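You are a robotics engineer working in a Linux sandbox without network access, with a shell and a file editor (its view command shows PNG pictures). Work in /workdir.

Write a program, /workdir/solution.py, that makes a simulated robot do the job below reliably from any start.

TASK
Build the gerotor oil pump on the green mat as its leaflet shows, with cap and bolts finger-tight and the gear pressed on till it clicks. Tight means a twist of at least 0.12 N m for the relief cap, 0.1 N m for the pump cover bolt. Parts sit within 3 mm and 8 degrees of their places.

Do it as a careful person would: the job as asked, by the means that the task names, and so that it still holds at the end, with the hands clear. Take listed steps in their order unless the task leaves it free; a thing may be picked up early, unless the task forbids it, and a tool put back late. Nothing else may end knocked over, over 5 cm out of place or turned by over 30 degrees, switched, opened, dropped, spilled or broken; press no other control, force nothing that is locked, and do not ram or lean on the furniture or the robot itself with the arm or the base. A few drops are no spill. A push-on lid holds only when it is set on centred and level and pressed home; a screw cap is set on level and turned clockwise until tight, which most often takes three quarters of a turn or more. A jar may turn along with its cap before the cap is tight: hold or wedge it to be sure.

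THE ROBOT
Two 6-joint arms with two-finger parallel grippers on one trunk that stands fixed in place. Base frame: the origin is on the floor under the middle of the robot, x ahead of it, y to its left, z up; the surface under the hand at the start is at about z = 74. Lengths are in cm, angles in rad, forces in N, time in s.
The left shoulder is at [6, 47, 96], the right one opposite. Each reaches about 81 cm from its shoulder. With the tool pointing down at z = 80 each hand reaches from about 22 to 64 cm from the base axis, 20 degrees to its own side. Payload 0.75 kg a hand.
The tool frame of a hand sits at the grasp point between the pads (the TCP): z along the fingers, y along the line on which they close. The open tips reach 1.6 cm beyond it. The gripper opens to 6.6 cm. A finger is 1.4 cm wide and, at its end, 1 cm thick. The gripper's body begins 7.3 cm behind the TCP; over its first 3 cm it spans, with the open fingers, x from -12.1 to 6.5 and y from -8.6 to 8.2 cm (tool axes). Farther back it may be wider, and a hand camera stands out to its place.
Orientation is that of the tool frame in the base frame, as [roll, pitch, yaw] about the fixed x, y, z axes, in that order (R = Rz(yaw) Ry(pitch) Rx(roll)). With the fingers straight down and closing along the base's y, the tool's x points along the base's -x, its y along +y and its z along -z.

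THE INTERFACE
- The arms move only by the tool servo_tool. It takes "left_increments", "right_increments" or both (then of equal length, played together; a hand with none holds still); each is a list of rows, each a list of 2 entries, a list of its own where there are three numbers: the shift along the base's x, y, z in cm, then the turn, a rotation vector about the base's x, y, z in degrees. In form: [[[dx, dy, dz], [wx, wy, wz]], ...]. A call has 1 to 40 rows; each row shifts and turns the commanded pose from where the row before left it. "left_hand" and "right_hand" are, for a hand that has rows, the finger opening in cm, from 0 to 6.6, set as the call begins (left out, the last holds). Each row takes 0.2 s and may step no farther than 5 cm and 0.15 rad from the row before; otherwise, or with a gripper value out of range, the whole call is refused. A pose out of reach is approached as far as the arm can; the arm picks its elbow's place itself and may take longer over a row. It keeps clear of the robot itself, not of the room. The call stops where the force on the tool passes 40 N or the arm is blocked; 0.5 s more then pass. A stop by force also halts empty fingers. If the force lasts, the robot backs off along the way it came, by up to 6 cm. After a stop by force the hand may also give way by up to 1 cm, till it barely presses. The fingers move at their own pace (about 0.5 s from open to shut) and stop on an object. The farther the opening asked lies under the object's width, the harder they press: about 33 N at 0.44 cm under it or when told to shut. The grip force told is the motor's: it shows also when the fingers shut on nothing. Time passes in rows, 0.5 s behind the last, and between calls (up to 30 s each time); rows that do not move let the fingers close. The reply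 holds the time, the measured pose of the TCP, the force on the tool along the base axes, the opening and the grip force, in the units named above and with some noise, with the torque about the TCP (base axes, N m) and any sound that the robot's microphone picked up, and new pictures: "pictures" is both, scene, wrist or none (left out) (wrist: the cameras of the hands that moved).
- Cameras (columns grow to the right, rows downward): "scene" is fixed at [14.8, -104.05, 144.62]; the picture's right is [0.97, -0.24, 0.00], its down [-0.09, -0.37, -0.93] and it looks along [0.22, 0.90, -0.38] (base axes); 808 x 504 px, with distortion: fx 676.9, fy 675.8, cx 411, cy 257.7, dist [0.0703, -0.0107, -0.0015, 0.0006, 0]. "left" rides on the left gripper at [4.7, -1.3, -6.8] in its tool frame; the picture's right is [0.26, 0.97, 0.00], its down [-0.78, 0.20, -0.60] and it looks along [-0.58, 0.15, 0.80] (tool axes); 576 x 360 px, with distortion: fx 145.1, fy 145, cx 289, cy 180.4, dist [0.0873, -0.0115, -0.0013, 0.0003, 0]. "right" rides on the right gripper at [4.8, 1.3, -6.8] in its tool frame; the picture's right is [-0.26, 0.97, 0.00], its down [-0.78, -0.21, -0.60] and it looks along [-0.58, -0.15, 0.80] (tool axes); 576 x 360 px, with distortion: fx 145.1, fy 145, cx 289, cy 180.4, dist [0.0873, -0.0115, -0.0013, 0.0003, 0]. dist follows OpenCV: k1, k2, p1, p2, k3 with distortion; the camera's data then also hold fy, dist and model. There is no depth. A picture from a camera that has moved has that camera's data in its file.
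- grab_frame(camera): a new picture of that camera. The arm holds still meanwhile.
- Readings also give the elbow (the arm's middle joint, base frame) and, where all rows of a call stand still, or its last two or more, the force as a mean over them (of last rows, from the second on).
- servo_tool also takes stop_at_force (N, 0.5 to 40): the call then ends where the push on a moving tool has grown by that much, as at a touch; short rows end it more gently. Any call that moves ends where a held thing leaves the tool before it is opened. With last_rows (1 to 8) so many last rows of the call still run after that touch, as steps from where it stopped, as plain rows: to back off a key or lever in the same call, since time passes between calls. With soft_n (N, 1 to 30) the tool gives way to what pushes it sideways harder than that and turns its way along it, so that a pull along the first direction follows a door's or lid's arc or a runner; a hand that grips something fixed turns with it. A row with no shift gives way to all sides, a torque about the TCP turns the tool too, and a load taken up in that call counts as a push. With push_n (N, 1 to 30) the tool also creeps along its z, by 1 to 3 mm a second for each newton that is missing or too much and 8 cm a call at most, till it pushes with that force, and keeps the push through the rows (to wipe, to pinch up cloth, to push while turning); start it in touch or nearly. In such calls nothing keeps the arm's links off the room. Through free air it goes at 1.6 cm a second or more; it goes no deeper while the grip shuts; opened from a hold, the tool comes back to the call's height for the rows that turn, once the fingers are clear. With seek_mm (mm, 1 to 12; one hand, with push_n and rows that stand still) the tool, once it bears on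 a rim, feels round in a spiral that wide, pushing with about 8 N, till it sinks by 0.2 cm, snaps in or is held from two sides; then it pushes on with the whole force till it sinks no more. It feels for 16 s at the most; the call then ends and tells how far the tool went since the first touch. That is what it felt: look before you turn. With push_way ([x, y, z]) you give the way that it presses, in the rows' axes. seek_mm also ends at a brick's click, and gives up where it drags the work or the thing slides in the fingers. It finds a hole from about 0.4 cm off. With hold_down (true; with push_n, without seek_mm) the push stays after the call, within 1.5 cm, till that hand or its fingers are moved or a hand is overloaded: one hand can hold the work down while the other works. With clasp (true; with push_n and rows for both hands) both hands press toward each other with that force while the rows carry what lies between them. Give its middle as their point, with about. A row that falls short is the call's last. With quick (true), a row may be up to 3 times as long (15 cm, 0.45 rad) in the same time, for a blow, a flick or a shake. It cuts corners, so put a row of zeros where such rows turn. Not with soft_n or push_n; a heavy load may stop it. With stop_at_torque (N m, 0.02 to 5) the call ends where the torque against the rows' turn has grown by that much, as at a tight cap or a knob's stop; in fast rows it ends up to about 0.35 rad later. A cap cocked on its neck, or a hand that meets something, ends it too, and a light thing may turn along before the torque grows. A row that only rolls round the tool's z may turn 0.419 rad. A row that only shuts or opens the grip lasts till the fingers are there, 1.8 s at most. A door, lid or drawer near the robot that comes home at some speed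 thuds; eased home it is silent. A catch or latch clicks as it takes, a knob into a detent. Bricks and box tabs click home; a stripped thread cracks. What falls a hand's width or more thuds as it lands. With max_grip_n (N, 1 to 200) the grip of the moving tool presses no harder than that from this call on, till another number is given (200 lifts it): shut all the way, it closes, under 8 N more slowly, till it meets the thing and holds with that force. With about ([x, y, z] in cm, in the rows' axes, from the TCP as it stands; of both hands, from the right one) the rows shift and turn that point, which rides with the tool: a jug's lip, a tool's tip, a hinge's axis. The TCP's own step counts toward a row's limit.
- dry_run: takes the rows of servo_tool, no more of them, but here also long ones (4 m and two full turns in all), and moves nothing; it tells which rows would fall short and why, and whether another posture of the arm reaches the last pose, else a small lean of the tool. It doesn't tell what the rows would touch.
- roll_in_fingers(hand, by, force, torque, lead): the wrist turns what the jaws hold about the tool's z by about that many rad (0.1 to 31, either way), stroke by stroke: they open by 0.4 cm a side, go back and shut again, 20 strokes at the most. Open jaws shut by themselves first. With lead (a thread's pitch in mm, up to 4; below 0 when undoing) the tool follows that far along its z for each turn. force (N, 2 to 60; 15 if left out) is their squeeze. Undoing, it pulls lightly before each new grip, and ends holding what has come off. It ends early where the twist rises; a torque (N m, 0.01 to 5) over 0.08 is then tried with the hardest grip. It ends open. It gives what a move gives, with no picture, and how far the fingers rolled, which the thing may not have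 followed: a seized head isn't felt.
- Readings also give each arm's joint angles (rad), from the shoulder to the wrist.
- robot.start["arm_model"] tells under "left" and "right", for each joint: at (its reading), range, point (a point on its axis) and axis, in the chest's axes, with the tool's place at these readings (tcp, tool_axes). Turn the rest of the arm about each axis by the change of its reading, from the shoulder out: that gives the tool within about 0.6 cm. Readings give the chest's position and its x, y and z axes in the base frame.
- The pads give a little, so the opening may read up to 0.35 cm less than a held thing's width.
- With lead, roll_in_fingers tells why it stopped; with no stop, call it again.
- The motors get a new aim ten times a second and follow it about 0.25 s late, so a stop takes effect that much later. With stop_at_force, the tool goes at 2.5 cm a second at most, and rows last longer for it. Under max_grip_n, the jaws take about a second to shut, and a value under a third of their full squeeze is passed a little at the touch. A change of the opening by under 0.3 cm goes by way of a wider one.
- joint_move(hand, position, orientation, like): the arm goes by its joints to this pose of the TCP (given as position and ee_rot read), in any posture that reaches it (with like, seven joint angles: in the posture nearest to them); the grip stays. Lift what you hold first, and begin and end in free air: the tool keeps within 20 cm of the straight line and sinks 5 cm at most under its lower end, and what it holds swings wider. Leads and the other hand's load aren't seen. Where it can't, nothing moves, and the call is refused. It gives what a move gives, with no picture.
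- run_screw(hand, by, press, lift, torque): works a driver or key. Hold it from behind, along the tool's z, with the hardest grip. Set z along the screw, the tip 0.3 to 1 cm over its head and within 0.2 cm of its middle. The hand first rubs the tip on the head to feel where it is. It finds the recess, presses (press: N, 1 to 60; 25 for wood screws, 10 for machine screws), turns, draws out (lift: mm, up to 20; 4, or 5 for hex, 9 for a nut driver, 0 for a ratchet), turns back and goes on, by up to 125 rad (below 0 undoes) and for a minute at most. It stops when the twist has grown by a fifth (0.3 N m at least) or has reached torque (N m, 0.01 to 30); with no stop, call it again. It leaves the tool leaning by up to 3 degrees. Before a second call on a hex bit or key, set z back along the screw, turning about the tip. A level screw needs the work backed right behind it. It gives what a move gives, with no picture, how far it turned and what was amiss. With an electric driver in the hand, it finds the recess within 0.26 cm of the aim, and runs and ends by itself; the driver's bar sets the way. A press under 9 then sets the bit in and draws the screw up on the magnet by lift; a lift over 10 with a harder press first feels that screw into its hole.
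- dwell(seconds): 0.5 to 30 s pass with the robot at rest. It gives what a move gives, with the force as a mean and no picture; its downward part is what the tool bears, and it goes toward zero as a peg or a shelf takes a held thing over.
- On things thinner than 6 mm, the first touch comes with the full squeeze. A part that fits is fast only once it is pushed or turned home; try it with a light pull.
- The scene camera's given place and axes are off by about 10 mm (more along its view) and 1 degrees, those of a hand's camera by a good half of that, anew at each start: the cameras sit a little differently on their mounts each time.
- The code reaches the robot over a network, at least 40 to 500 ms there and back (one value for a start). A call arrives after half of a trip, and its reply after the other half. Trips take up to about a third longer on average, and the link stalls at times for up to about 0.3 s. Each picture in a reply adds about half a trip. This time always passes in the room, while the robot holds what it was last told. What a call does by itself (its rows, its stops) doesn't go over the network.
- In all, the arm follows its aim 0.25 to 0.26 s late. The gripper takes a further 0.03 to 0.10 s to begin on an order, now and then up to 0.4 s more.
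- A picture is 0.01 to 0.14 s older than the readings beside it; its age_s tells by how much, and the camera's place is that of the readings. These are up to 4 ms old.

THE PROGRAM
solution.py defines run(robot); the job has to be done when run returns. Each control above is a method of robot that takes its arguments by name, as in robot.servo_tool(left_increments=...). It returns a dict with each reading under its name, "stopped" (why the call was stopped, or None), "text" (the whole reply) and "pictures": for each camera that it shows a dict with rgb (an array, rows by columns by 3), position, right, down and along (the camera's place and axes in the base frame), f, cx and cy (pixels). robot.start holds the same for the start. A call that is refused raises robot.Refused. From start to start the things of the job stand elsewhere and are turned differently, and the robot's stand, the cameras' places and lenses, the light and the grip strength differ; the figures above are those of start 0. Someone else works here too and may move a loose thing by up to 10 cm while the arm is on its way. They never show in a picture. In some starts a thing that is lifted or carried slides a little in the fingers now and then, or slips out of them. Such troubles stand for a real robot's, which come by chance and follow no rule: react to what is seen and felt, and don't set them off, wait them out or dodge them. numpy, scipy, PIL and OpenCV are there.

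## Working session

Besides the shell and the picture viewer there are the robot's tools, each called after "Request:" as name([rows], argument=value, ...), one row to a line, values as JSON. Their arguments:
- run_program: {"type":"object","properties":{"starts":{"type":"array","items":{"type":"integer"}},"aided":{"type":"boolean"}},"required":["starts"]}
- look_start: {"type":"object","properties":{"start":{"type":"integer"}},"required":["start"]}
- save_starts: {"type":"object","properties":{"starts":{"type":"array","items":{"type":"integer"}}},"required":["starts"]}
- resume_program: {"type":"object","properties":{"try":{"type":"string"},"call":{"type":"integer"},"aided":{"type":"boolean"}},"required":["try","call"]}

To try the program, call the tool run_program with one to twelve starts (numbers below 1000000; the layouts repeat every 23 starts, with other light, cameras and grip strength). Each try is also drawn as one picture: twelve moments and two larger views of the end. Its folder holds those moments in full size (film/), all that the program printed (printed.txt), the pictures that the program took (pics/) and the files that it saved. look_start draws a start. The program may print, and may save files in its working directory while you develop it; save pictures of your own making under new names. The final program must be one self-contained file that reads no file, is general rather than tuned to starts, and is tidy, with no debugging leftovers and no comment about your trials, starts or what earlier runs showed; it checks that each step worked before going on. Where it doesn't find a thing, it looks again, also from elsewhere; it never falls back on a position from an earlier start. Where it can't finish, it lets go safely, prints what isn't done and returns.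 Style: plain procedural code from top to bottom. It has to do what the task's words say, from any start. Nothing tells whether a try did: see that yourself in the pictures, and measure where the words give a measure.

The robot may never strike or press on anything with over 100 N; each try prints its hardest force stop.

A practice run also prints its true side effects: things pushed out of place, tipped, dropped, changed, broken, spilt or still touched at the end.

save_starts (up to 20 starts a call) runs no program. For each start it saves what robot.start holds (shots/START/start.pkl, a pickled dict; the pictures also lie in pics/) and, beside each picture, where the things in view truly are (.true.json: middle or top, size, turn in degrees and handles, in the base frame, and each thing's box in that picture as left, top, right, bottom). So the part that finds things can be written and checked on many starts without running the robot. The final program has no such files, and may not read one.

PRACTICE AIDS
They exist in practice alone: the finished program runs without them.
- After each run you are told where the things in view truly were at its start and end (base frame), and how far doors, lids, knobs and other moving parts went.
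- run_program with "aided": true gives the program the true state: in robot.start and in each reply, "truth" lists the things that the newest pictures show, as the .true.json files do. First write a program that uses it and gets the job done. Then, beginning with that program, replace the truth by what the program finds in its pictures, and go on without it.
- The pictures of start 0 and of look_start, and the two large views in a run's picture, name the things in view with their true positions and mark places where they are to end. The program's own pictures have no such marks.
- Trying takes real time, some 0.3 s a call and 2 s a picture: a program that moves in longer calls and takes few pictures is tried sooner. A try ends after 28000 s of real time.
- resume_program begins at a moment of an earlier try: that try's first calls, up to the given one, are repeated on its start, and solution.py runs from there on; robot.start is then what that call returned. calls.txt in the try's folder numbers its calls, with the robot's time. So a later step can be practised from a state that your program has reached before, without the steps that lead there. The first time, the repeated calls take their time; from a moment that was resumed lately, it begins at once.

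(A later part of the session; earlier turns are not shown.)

Request:
run_program(starts=[107,122,141,157,171,184,212,228,252,269,288,52], aided=true)

```text
start 107: the program ran to its end; ended at 2086 s after 1068 calls; force stops 1, the hardest at 43 N; side effects: none; picture: runs/022_start107/film.png
truly, at the start (base frame, cm): pump body middle [57.2, 7.9, 76.0], turned -38.0 degrees; outer rotor middle [42.1, 11.8, 74.7], turned 27.0 degrees; inner rotor with shaft middle [30.0, 8.9, 78.2], turned -20.0 degrees; pump cover middle [45.9, 25.3, 75.0], turned -154.0 degrees; brass relief plunger middle [54.6, -2.4, 74.8], turned 103.0 degrees; red relief spring middle [43.8, -4.9, 76.1], turned -45.0 degrees; pump cover bolt middle [35.7, 3.2, 75.8], turned -45.0 degrees; pump cover bolt middle [39.6, -0.7, 75.8], turned -45.0 degrees; relief cap middle [59.6, 22.0, 74.9], turned 2.0 degrees; drive gear middle [48.6, 0.5, 74.9], turned -53.0 degrees; injector grommet middle [58.5, -21.7, 74.7], turned -45.0 degrees; fuel injector middle [63.6, -17.3, 78.3], turned -45.0 degrees; oil pump leaflet middle [72.4, 30.2, 95.3], turned -46.0 degrees; injector grommet middle [62.0, -25.3, 74.7], turned -45.0 degrees; fuel injector middle [67.2, -20.9, 78.3], turned -45.0 degrees; injector grommet middle [65.6, -28.8, 74.7], turned -45.0 degrees
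truly, at the end (base frame, cm): pump body middle [43.0, 21.8, 76.0], turned -132.0 degrees; inner rotor with shaft middle [42.3, 22.4, 77.6], turned -40.0 degrees; pump cover middle [42.3, 22.4, 77.8], turned 48.0 degrees; pump cover bolt middle [45.6, 26.1, 77.3], turned 7.0 degrees; pump cover bolt middle [39.0, 18.8, 77.3], turned -86.0 degrees; relief cap middle [46.6, 18.6, 78.2], turned -172.0 degrees; drive gear middle [42.3, 22.4, 79.8], turned -30.0 degrees

start 122: the program ran to its end; ended at 1579 s after 911 calls; force stops 2, the hardest at 46 N; side effects: none; picture: runs/022_start122/film.png
truly, at the start (base frame, cm): pump body middle [53.6, 3.4, 76.0], turned -43.0 degrees; outer rotor middle [43.4, 18.2, 74.7], turned 39.0 degrees; inner rotor with shaft middle [32.5, 25.1, 78.2], turned -65.0 degrees; pump cover middle [57.4, 20.6, 75.0], turned 178.0 degrees; brass relief plunger middle [39.9, 10.8, 74.8], turned 180.0 degrees; red relief spring middle [32.5, 5.5, 76.1], turned -90.0 degrees; pump cover bolt middle [32.5, 17.0, 75.8], turned -90.0 degrees; pump cover bolt middle [32.5, 11.5, 75.8], turned -90.0 degrees; relief cap middle [36.5, 4.5, 74.9], turned 60.0 degrees; drive gear middle [37.4, -6.0, 74.9], turned 116.0 degrees; fuel injector middle [37.8, -17.2, 78.3], turned -90.0 degrees; injector grommet middle [31.0, -16.8, 74.7], turned -90.0 degrees; fuel injector middle [37.8, -22.2, 78.3], turned -90.0 degrees; injector grommet middle [31.0, -21.8, 74.7], turned -90.0 degrees; fuel injector middle [37.8, -27.2, 78.3], turned -90.0 degrees; injector grommet middle [31.0, -26.8, 74.7], turned -90.0 degrees
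truly, at the end (base frame, cm): pump body middle [43.1, 24.8, 76.0], turned -119.0 degrees; inner rotor with shaft middle [42.3, 25.3, 77.6], turned -54.0 degrees; pump cover middle [42.2, 25.3, 77.8], turned -120.0 degrees; pump cover bolt middle [44.6, 29.6, 77.3], turned -26.0 degrees; pump cover bolt middle [39.9, 21.0, 77.3], turned -123.0 degrees; relief cap middle [47.3, 22.5, 78.2], turned 164.0 degrees; drive gear middle [42.3, 25.3, 79.8], turned 157.0 degrees; rail spacer middle [31.0, -37.3, 76.0], turned -90.0 degrees; fuel injector middle [37.8, -32.2, 78.3], turned -90.0 degrees; rail spacer middle [31.0, -42.5, 76.0], turned -90.0 degrees; fuel injector middle [37.8, -27.2, 78.3], turned -90.0 degrees; brass pressure sensor middle [38.5, -37.6, 77.8], turned -90.0 degrees; injector grommet middle [31.0, -31.8, 74.7], turned -90.0 degrees; red pulse damper middle [38.5, -43.6, 77.4], turned -90.0 degrees; injector grommet middle [31.0, -26.8, 74.7], turned -90.0 degrees; fuel injector middle [37.8, -22.2, 78.3], turned -90.0 degrees

start 141: the program ran to its end; ended at 1684 s after 1013 calls; force stops 0; side effects: none; picture: runs/022_start141/film.png
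truly, at the start (base frame, cm): pump body middle [53.2, -5.3, 76.0], turned -47.0 degrees; outer rotor middle [41.0, 10.5, 74.7], turned -121.0 degrees; inner rotor with shaft middle [32.5, 10.1, 78.2], turned -65.0 degrees; pump cover middle [62.3, 13.0, 75.0], turned 45.0 degrees; brass relief plunger middle [51.4, 5.7, 74.8], turned 84.0 degrees; red relief spring middle [32.5, -9.5, 76.1], turned -90.0 degrees; pump cover bolt middle [32.5, 2.0, 75.8], turned -90.0 degrees; pump cover bolt middle [32.5, -3.5, 75.8], turned -90.0 degrees; relief cap middle [53.3, -19.8, 74.9], turned 21.0 degrees; drive gear middle [42.7, -21.7, 74.9], turned 121.0 degrees; fuel injector middle [37.8, -32.2, 78.3], turned -90.0 degrees; injector grommet middle [31.0, -31.8, 74.7], turned -90.0 degrees; fuel injector middle [37.8, -37.2, 78.3], turned -90.0 degrees; injector grommet middle [31.0, -36.8, 74.7], turned -90.0 degrees; fuel injector middle [37.8, -42.2, 78.3], turned -90.0 degrees; injector grommet middle [31.0, -41.8, 74.7], turned -90.0 degrees
truly, at the end (base frame, cm): pump body middle [42.6, -12.8, 76.0], turned 108.0 degrees; outer rotor middle [43.5, -12.2, 76.1], turned -137.0 degrees; inner rotor with shaft middle [43.5, -12.5, 77.6], turned -105.0 degrees; pump cover middle [43.5, -12.5, 77.8], turned -72.0 degrees; brass relief plunger middle [38.0, -14.2, 75.4], turned -163.0 degrees; red relief spring middle [38.1, -14.1, 77.4], turned 34.0 degrees; pump cover bolt middle [45.1, -17.2, 77.3], turned 153.0 degrees; pump cover bolt middle [42.1, -7.8, 77.3], turned -94.0 degrees; relief cap middle [38.0, -14.2, 78.2], turned 125.0 degrees; drive gear middle [43.5, -12.5, 79.8], turned 117.0 degrees; fuel injector middle [37.8, -32.2, 78.3], turned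 -90.0 degrees; fuel injector middle [37.8, -37.2, 78.3], turned -90.0 degrees; fuel injector middle [37.8, -42.2, 78.3], turned -90.0 degrees; injector grommet middle [31.0, -31.8, 74.7], turned -90.0 degrees; injector grommet middle [31.0, -36.8, 74.7], turned -90.0 degrees; injector grommet middle [31.0, -41.8, 74.7], turned -90.0 degrees

start 157: the program ran to its end; ended at 1688 s after 981 calls; force stops 0; side effects: none; picture: runs/022_start157/film.png
truly, at the start (base frame, cm): pump body middle [47.1, -8.4, 76.0], turned 122.0 degrees; outer rotor middle [42.0, 15.1, 74.7], turned -110.0 degrees; inner rotor with shaft middle [32.5, 15.1, 78.2], turned -65.0 degrees; pump cover middle [62.7, 11.2, 75.0], turned -70.0 degrees; brass relief plunger middle [34.8, -12.1, 74.8], turned -12.0 degrees; red relief spring middle [32.5, -4.4, 76.1], turned -90.0 degrees; pump cover bolt middle [32.5, 7.1, 75.8], turned -90.0 degrees; pump cover bolt middle [32.5, 1.6, 75.8], turned -90.0 degrees; relief cap middle [38.1, 4.4, 74.9], turned 82.0 degrees; drive gear middle [59.8, -1.9, 74.9], turned -176.0 degrees; fuel injector middle [37.8, -27.2, 78.3], turned -90.0 degrees; fuel injector middle [37.8, -32.2, 78.3], turned -90.0 degrees; injector grommet middle [31.0, -26.7, 74.7], turned -90.0 degrees; fuel injector middle [37.8, -37.2, 78.3], turned -90.0 degrees; injector grommet middle [31.0, -31.7, 74.7], turned -90.0 degrees; fuel injector middle [37.8, -42.2, 78.3], turned -90.0 degrees
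truly, at the end (base frame, cm): pump body middle [43.6, 15.6, 76.0], turned 158.0 degrees; inner rotor with shaft middle [43.9, 16.6, 77.6], turned -19.0 degrees; pump cover middle [43.9, 16.5, 77.8], turned -22.0 degrees; pump cover bolt middle [48.5, 14.7, 77.3], turned -65.0 degrees; pump cover bolt middle [39.4, 18.4, 77.3], turned 161.0 degrees; relief cap middle [41.8, 11.2, 78.2], turned 15.0 degrees; drive gear middle [43.9, 16.6, 79.8], turned -106.0 degrees; fuel injector middle [37.8, -32.2, 78.3], turned -90.0 degrees; fuel injector middle [37.8, -37.2, 78.3], turned -90.0 degrees; fuel injector middle [37.8, -27.2, 78.3], turned -90.0 degrees; fuel injector middle [37.8, -42.2, 78.3], turned -90.0 degrees; injector grommet middle [31.0, -36.7, 74.7], turned -90.0 degrees; injector grommet middle [31.0, -31.7, 74.7], turned -90.0 degrees; injector grommet middle [31.0, -41.7, 74.7], turned -90.0 degrees; injector grommet middle [31.0, -26.7, 74.7], turned -90.0 degrees; rail spacer middle [31.0, -47.2, 76.0], turned -90.0 degrees

start 171: the program ran to its end; ended at 1834 s after 991 calls; force stops 1, the hardest at 45 N; side effects: none; picture: runs/022_start171/film.png
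truly, at the start (base frame, cm): pump body middle [66.4, -17.5, 76.0], turned -35.0 degrees; outer rotor middle [51.4, -9.5, 74.7], turned 3.0 degrees; inner rotor with shaft middle [42.5, 10.1, 78.2], turned -65.0 degrees; pump cover middle [57.7, 9.2, 75.0], turned 93.0 degrees; brass relief plunger middle [54.9, -24.6, 74.8], turned 108.0 degrees; red relief spring middle [42.5, -9.5, 76.1], turned -90.0 degrees; pump cover bolt middle [42.5, 2.0, 75.8], turned -90.0 degrees; pump cover bolt middle [42.5, -3.5, 75.8], turned -90.0 degrees; relief cap middle [47.1, -15.6, 74.9], turned -75.0 degrees; drive gear middle [46.3, -22.5, 74.9], turned 108.0 degrees; fuel injector middle [47.8, -32.2, 78.3], turned -90.0 degrees; fuel injector middle [47.8, -37.2, 78.3], turned -90.0 degrees; injector grommet middle [41.0, -31.8, 74.7], turned -90.0 degrees; injector grommet middle [41.0, -36.8, 74.7], turned -90.0 degrees; fuel injector middle [47.8, -42.2, 78.3], turned -90.0 degrees; injector grommet middle [41.0, -41.8, 74.7], turned -90.0 degrees
truly, at the end (base frame, cm): pump body middle [44.8, -19.0, 76.0], turned -29.0 degrees; outer rotor middle [44.6, -20.0, 76.1], turned -8.0 degrees; inner rotor with shaft middle [44.3, -19.9, 77.6], turned 176.0 degrees; pump cover middle [44.3, -19.9, 77.8], turned 151.0 degrees; pump cover bolt middle [40.0, -17.5, 77.3], turned -116.0 degrees; pump cover bolt middle [48.6, -22.3, 77.3], turned -171.0 degrees; relief cap middle [47.1, -14.9, 78.2], turned 14.0 degrees; drive gear middle [44.3, -19.9, 79.8], turned 146.0 degrees; injector grommet middle [41.0, -31.8, 74.7], turned -90.0 degrees; injector grommet middle [41.0, -36.8, 74.7], turned -90.0 degrees; injector grommet middle [41.0, -41.8, 74.7], turned -90.0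 degrees; fuel injector middle [47.8, -32.2, 78.3], turned -90.0 degrees; fuel injector middle [47.8, -37.2, 78.3], turned -90.0 degrees; fuel injector middle [47.8, -42.2, 78.3], turned -90.0 degrees; injector grommet middle [41.0, -46.8, 74.7], turned -90.0 degrees; fuel injector middle [47.8, -47.2, 78.3], turned -90.0 degrees

start 184: the program ran to its end; ended at 2069 s after 1043 calls; force stops 0; side effects: none; picture: runs/022_start184/film.png
truly, at the start (base frame, cm): pump body middle [50.9, -5.9, 76.0], turned 86.0 degrees; outer rotor middle [65.4, -5.4, 74.7], turned 160.0 degrees; inner rotor with shaft middle [37.5, 15.1, 78.2], turned -65.0 degrees; pump cover middle [62.2, 15.3, 75.0], turned -110.0 degrees; brass relief plunger middle [58.8, -18.2, 74.8], turned 1.0 degrees; red relief spring middle [37.5, -4.5, 76.1], turned -90.0 degrees; pump cover bolt middle [37.5, 7.0, 75.8], turned -90.0 degrees; pump cover bolt middle [37.5, 1.5, 75.8], turned -90.0 degrees; relief cap middle [44.1, -16.2, 74.9], turned 18.0 degrees; drive gear middle [46.5, 9.9, 74.9], turned -49.0 degrees; fuel injector middle [42.8, -27.2, 78.3], turned -90.0 degrees; fuel injector middle [42.8, -32.2, 78.3], turned -90.0 degrees; injector grommet middle [36.0, -26.8, 74.7], turned -90.0 degrees; injector grommet middle [36.0, -31.8, 74.7], turned -90.0 degrees; fuel injector middle [42.8, -37.2, 78.3], turned -90.0 degrees; injector grommet middle [36.0, -36.8, 74.7], turned -90.0 degrees
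truly, at the end (base frame, cm): pump body middle [45.9, 12.8, 76.0], turned 21.0 degrees; inner rotor with shaft middle [46.2, 11.8, 77.6], turned -67.0 degrees; pump cover middle [46.2, 11.8, 77.8], turned -159.0 degrees; pump cover bolt middle [41.6, 10.1, 77.3], turned -177.0 degrees; pump cover bolt middle [50.8, 13.5, 77.3], turned -41.0 degrees; relief cap middle [44.2, 17.2, 78.2], turned 123.0 degrees; drive gear middle [46.2, 11.8, 79.8], turned -58.0 degrees; fuel injector middle [42.8, -32.2, 78.3], turned -90.0 degrees; fuel injector middle [42.8, -37.2, 78.3], turned -90.0 degrees; injector grommet middle [36.0, -31.8, 74.7], turned -90.0 degrees; injector grommet middle [36.0, -36.8, 74.7], turned -90.0 degrees; fuel injector middle [42.8, -27.2, 78.3], turned -90.0 degrees; injector grommet middle [36.0, -26.8, 74.7], turned -90.0 degrees; fuel injector middle [42.8, -42.2, 78.3], turned -90.0 degrees; injector grommet middle [36.0, -41.8, 74.7], turned -90.0 degrees; rail spacer middle [36.0, -47.3, 76.0], turned -90.0 degrees

start 212: the program ran to its end; ended at 2669 s after 1858 calls; force stops 0; side effects: none; picture: runs/022_start212/film.png
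truly, at the start (base frame, cm): pump body middle [46.7, -17.3, 76.0], turned 105.0 degrees; outer rotor middle [46.1, 12.1, 74.7], turned -124.0 degrees; inner rotor with shaft middle [37.5, 15.1, 78.2], turned -65.0 degrees; pump cover middle [58.0, 2.1, 75.0], turned -119.0 degrees; brass relief plunger middle [61.0, -14.5, 74.8], turned -8.0 degrees; red relief spring middle [37.5, -4.5, 76.1], turned -90.0 degrees; pump cover bolt middle [37.5, 7.0, 75.8], turned -90.0 degrees; pump cover bolt middle [37.5, 1.5, 75.8], turned -90.0 degrees; relief cap middle [48.1, -0.6, 74.9], turned 57.0 degrees; drive gear middle [32.8, -5.5, 74.9], turned -177.0 degrees; fuel injector middle [42.8, -27.2, 78.3], turned -90.0 degrees; injector grommet middle [36.0, -26.8, 74.7], turned -90.0 degrees; fuel injector middle [42.8, -32.2, 78.3], turned -90.0 degrees; injector grommet middle [36.0, -31.8, 74.7], turned -90.0 degrees; fuel injector middle [42.8, -37.2, 78.3], turned -90.0 degrees; injector grommet middle [36.0, -36.8, 74.7], turned -90.0 degrees
truly, at the end (base frame, cm): pump body middle [45.5, 13.2, 76.0], turned 22.0 degrees; inner rotor with shaft middle [46.0, 12.3, 77.6], turned -37.0 degrees; pump cover middle [46.1, 12.3, 77.8], turned -146.0 degrees; pump cover bolt middle [37.5, 7.0, 75.8], turned -90.0 degrees; pump cover bolt middle [37.5, 1.5, 75.8], turned -90.0 degrees; relief cap middle [43.7, 17.6, 78.2], turned 157.0 degrees; drive gear middle [53.1, -7.8, 74.9], turned -150.0 degrees; fuel injector middle [42.8, -32.2, 78.3], turned -90.0 degrees; fuel injector middle [42.8, -37.2, 78.3], turned -90.0 degrees; injector grommet middle [36.0, -31.8, 74.7], turned -90.0 degrees; injector grommet middle [36.0, -36.8, 74.7], turned -90.0 degrees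; fuel injector middle [42.8, -27.2, 78.3], turned -90.0 degrees; injector grommet middle [36.0, -26.8, 74.7], turned -90.0 degrees; fuel injector middle [42.8, -42.2, 78.3], turned -90.0 degrees; injector grommet middle [36.0, -41.8, 74.7], turned -90.0 degrees; rail spacer middle [36.0, -47.3, 76.0], turned -90.0 degrees

start 228: the program ran to its end; ended at 1750 s after 988 calls; force stops 1, the hardest at 45 N; side effects: none; picture: runs/022_start228/film.png
truly, at the start (base frame, cm): pump body middle [55.2, -1.0, 76.0], turned 168.0 degrees; outer rotor middle [45.0, 16.5, 74.7], turned 179.0 degrees; inner rotor with shaft middle [37.5, 15.1, 78.2], turned -65.0 degrees; pump cover middle [63.5, 18.3, 75.0], turned 139.0 degrees; brass relief plunger middle [50.1, 13.2, 74.8], turned -7.0 degrees; red relief spring middle [37.5, -4.5, 76.1], turned -90.0 degrees; pump cover bolt middle [37.5, 7.0, 75.8], turned -90.0 degrees; pump cover bolt middle [37.5, 1.5, 75.8], turned -90.0 degrees; relief cap middle [45.5, -18.6, 74.9], turned -61.0 degrees; drive gear middle [64.5, -18.4, 74.9], turned -72.0 degrees; fuel injector middle [42.8, -27.2, 78.3], turned -90.0 degrees; fuel injector middle [42.8, -32.2, 78.3], turned -90.0 degrees; injector grommet middle [36.0, -26.8, 74.7], turned -90.0 degrees; injector grommet middle [36.0, -31.8, 74.7], turned -90.0 degrees; fuel injector middle [42.8, -37.2, 78.3], turned -90.0 degrees; injector grommet middle [36.0, -36.8, 74.7], turned -90.0 degrees
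truly, at the end (base frame, cm): pump body middle [45.2, 17.1, 76.0], turned 46.0 degrees; inner rotor with shaft middle [45.9, 16.4, 77.6], turned -68.0 degrees; pump cover middle [45.9, 16.4, 77.8], turned -134.0 degrees; pump cover bolt middle [42.5, 12.8, 77.3], turned 180.0 degrees; pump cover bolt middle [49.3, 19.9, 77.3], turned -34.0 degrees; relief cap middle [41.7, 20.4, 78.2], turned -85.0 degrees; drive gear middle [45.9, 16.4, 79.8], turned 22.0 degrees; injector grommet middle [36.0, -36.8, 74.7], turned -90.0 degrees; injector grommet middle [36.0, -31.8, 74.7], turned -90.0 degrees; fuel injector middle [42.8, -37.2, 78.3], turned -90.0 degrees; fuel injector middle [42.8, -32.2, 78.3], turned -90.0 degrees; injector grommet middle [36.0, -41.8, 74.7], turned -90.0 degrees; injector grommet middle [36.0, -26.8, 74.7], turned -90.0 degrees; fuel injector middle [42.8, -42.2, 78.3], turned -90.0 degrees; fuel injector middle [42.8, -27.2, 78.3], turned -90.0 degrees; rail spacer middle [36.0, -47.3, 76.0], turned -90.0 degrees

start 252: the program ran to its end; ended at 1827 s after 946 calls; force stops 1, the hardest at 48 N; side effects: none; picture: runs/022_start252/film.png
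truly, at the start (base frame, cm): pump body middle [50.8, 2.2, 76.0], turned -96.0 degrees; outer rotor middle [46.1, 13.7, 74.7], turned 83.0 degrees; inner rotor with shaft middle [37.5, 15.1, 78.2], turned -65.0 degrees; pump cover middle [67.7, 12.3, 75.0], turned 48.0 degrees; brass relief plunger middle [46.8, -7.2, 74.8], turned 19.0 degrees; red relief spring middle [37.5, -4.5, 76.1], turned -90.0 degrees; pump cover bolt middle [37.5, 7.0, 75.8], turned -90.0 degrees; pump cover bolt middle [37.5, 1.5, 75.8], turned -90.0 degrees; relief cap middle [51.1, -13.6, 74.9], turned 34.0 degrees; drive gear middle [44.6, -15.5, 74.9], turned 63.0 degrees; fuel injector middle [42.8, -27.2, 78.3], turned -90.0 degrees; injector grommet middle [36.0, -26.8, 74.7], turned -90.0 degrees; fuel injector middle [42.8, -32.2, 78.3], turned -90.0 degrees; injector grommet middle [36.0, -31.8, 74.7], turned -90.0 degrees; fuel injector middle [42.8, -37.2, 78.3], turned -90.0 degrees; injector grommet middle [36.0, -36.8, 74.7], turned -90.0 degrees
truly, at the end (base frame, cm): pump body middle [38.4, -15.4, 76.0], turned -31.0 degrees; outer rotor middle [38.1, -16.4, 76.1], turned 154.0 degrees; inner rotor with shaft middle [37.8, -16.4, 77.6], turned -160.0 degrees; pump cover middle [37.9, -16.3, 77.8], turned -31.0 degrees; pump cover bolt middle [33.6, -13.8, 77.3], turned -136.0 degrees; pump cover bolt middle [42.1, -18.8, 77.3], turned -168.0 degrees; relief cap middle [40.8, -11.3, 78.2], turned 157.0 degrees; drive gear middle [37.8, -16.4, 79.8], turned 47.0 degrees; fuel injector middle [42.8, -32.2, 78.3], turned -90.0 degrees; injector grommet middle [36.0, -31.8, 74.7], turned -90.0 degrees; injector grommet middle [36.0, -36.8, 74.7], turned -90.0 degrees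; fuel injector middle [42.8, -37.2, 78.3], turned -90.0 degrees; fuel injector middle [42.8, -27.2, 78.3], turned -90.0 degrees; injector grommet middle [36.0, -26.8, 74.7], turned -90.0 degrees; injector grommet middle [36.0, -41.8, 74.7], turned -90.0 degrees; fuel injector middle [42.8, -42.2, 78.3], turned -90.0 degrees

start 269: the program ran to its end; ended at 1631 s after 966 calls; force stops 0; side effects: none; picture: runs/022_start269/film.png
truly, at the start (base frame, cm): pump body middle [46.2, -5.4, 76.0], turned -174.0 degrees; outer rotor middle [43.5, 9.7, 74.7], turned -19.0 degrees; inner rotor with shaft middle [32.5, 15.1, 78.2], turned -65.0 degrees; pump cover middle [62.2, 3.5, 75.0], turned -94.0 degrees; brass relief plunger middle [27.2, -21.5, 74.8], turned 50.0 degrees; red relief spring middle [32.5, -4.5, 76.1], turned -90.0 degrees; pump cover bolt middle [32.5, 7.0, 75.8], turned -90.0 degrees; pump cover bolt middle [32.5, 1.5, 75.8], turned -90.0 degrees; relief cap middle [37.3, -17.7, 74.9], turned 59.0 degrees; drive gear middle [55.3, -18.4, 74.9], turned -149.0 degrees; fuel injector middle [37.8, -27.2, 78.3], turned -90.0 degrees; fuel injector middle [37.8, -32.2, 78.3], turned -90.0 degrees; injector grommet middle [31.0, -26.8, 74.7], turned -90.0 degrees; fuel injector middle [37.8, -37.2, 78.3], turned -90.0 degrees; injector grommet middle [31.0, -31.8, 74.7], turned -90.0 degrees; fuel injector middle [37.8, -42.2, 78.3], turned -90.0 degrees
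truly, at the end (base frame, cm): pump body middle [40.6, -13.2, 76.0], turned 88.0 degrees; outer rotor middle [41.7, -13.0, 76.1], turned -5.0 degrees; inner rotor with shaft middle [41.6, -13.3, 77.6], turned -27.0 degrees; pump cover middle [41.6, -13.3, 77.8], turned -92.0 degrees; pump cover bolt middle [41.4, -18.2, 77.3], turned 106.0 degrees; pump cover bolt middle [41.9, -8.4, 77.3], turned -123.0 degrees; relief cap middle [35.9, -13.0, 78.2], turned -56.0 degrees; drive gear middle [41.6, -13.3, 79.8], turned -147.0 degrees; fuel injector middle [37.8, -32.2, 78.3], turned -90.0 degrees; fuel injector middle [37.8, -37.2, 78.3], turned -90.0 degrees; fuel injector middle [37.8, -27.2, 78.3], turned -90.0 degrees; fuel injector middle [37.8, -42.2, 78.3], turned -90.0 degrees; injector grommet middle [31.0, -31.8, 74.7], turned -90.0 degrees; injector grommet middle [31.0, -36.8, 74.7], turned -90.0 degrees; injector grommet middle [31.0, -26.8, 74.7], turned -90.0 degrees; injector grommet middle [31.0, -41.8, 74.7], turned -90.0 degrees

start 288: the program ran to its end; ended at 458 s after 281 calls; force stops 0; side effects: none; picture: runs/022_start288/film.png
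truly, at the start (base frame, cm): pump body middle [46.5, -16.1, 76.0], turned -79.0 degrees; outer rotor middle [41.7, -1.8, 74.7], turned -163.0 degrees; inner rotor with shaft middle [32.5, 0.1, 78.2], turned -65.0 degrees; pump cover middle [55.4, -0.1, 75.0], turned -22.0 degrees; brass relief plunger middle [63.7, -11.7, 74.8], turned -17.0 degrees; red relief spring middle [32.5, -19.5, 76.1], turned -90.0 degrees; pump cover bolt middle [32.5, -8.0, 75.8], turned -90.0 degrees; pump cover bolt middle [32.5, -13.5, 75.8], turned -90.0 degrees; relief cap middle [47.2, -26.4, 74.9], turned 2.0 degrees; drive gear middle [61.9, -20.1, 74.9], turned -52.0 degrees; fuel injector middle [37.8, -42.2, 78.3], turned -90.0 degrees; fuel injector middle [37.8, -47.2, 78.3], turned -90.0 degrees; injector grommet middle [31.0, -41.8, 74.7], turned -90.0 degrees; injector grommet middle [31.0, -46.8, 74.7], turned -90.0 degrees; fuel injector middle [37.8, -52.2, 78.3], turned -90.0 degrees; injector grommet middle [31.0, -51.8, 74.7], turned -90.0 degrees
truly, at the end (base frame, cm): pump body middle [46.5, -16.1, 76.0], turned -79.0 degrees; outer rotor middle [45.6, -16.6, 76.1], turned -103.0 degrees; inner rotor with shaft middle [45.5, -16.3, 77.6], turned -109.0 degrees; pump cover middle [55.4, -0.1, 75.0], turned -22.0 degrees; brass relief plunger middle [63.7, -11.7, 74.8], turned -17.0 degrees; red relief spring middle [32.5, -19.5, 76.1], turned -90.0 degrees; pump cover bolt middle [32.5, -8.0, 75.8], turned -90.0 degrees; pump cover bolt middle [32.5, -13.5, 75.8], turned -90.0 degrees; relief cap middle [47.2, -26.4, 74.9], turned 2.0 degrees; drive gear middle [42.1, -3.5, 74.9], turned -29.0 degrees; fuel injector middle [37.8, -42.2, 78.3], turned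 -90.0 degrees; injector grommet middle [31.0, -41.8, 74.7], turned -90.0 degrees; fuel injector middle [37.8, -47.2, 78.3], turned -90.0 degrees; injector grommet middle [31.0, -46.8, 74.7], turned -90.0 degrees; fuel injector middle [37.8, -52.2, 78.3], turned -90.0 degrees; injector grommet middle [31.0, -51.8, 74.7], turned -90.0 degrees

start 52: the program ran to its end; ended at 1861 s after 911 calls; force stops 0; side effects: none; picture: runs/022_start52/film.png
truly, at the start (base frame, cm): pump body middle [45.1, 7.1, 76.0], turned 30.0 degrees; outer rotor middle [46.3, 26.2, 74.7], turned -68.0 degrees; inner rotor with shaft middle [32.5, 25.1, 78.2], turned -65.0 degrees; pump cover middle [59.0, 27.4, 75.0], turned 179.0 degrees; brass relief plunger middle [30.6, -6.2, 74.8], turned -97.0 degrees; red relief spring middle [32.5, 5.6, 76.1], turned -90.0 degrees; pump cover bolt middle [32.5, 17.1, 75.8], turned -90.0 degrees; pump cover bolt middle [32.5, 11.6, 75.8], turned -90.0 degrees; relief cap middle [36.9, -11.1, 74.9], turned -17.0 degrees; drive gear middle [45.5, -9.2, 74.9], turned 98.0 degrees; fuel injector middle [37.8, -17.2, 78.3], turned -90.0 degrees; injector grommet middle [31.0, -16.7, 74.7], turned -90.0 degrees; fuel injector middle [37.8, -22.2, 78.3], turned -90.0 degrees; injector grommet middle [31.0, -21.7, 74.7], turned -90.0 degrees; fuel injector middle [37.8, -27.2, 78.3], turned -90.0 degrees; injector grommet middle [31.0, -26.7, 74.7], turned -90.0 degrees
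truly, at the end (base frame, cm): pump body middle [41.5, 15.5, 76.0], turned 50.0 degrees; inner rotor with shaft middle [42.4, 14.8, 77.6], turned -35.0 degrees; pump cover middle [42.4, 14.8, 77.8], turned -130.0 degrees; pump cover bolt middle [39.1, 11.1, 77.3], turned 167.0 degrees; pump cover bolt middle [45.5, 18.5, 77.3], turned 6.0 degrees; relief cap middle [37.9, 18.6, 78.2], turned -53.0 degrees; drive gear middle [42.4, 14.8, 79.8], turned 152.0 degrees; fuel injector middle [37.8, -32.2, 78.3], turned -90.0 degrees; rail spacer middle [31.0, -37.2, 76.0], turned -90.0 degrees; fuel injector middle [37.8, -27.2, 78.3], turned -90.0 degrees; rail spacer middle [31.0, -42.4, 76.0], turned -90.0 degrees; brass pressure sensor middle [38.5, -37.5, 77.8], turned -90.0 degrees; injector grommet middle [31.0, -31.7, 74.7], turned -90.0 degrees; injector grommet middle [31.0, -26.7, 74.7], turned -90.0 degrees; fuel injector middle [37.8, -22.2, 78.3], turned -90.0 degrees; red pulse damper middle [38.5, -43.5, 77.4], turned -90.0 degrees
```

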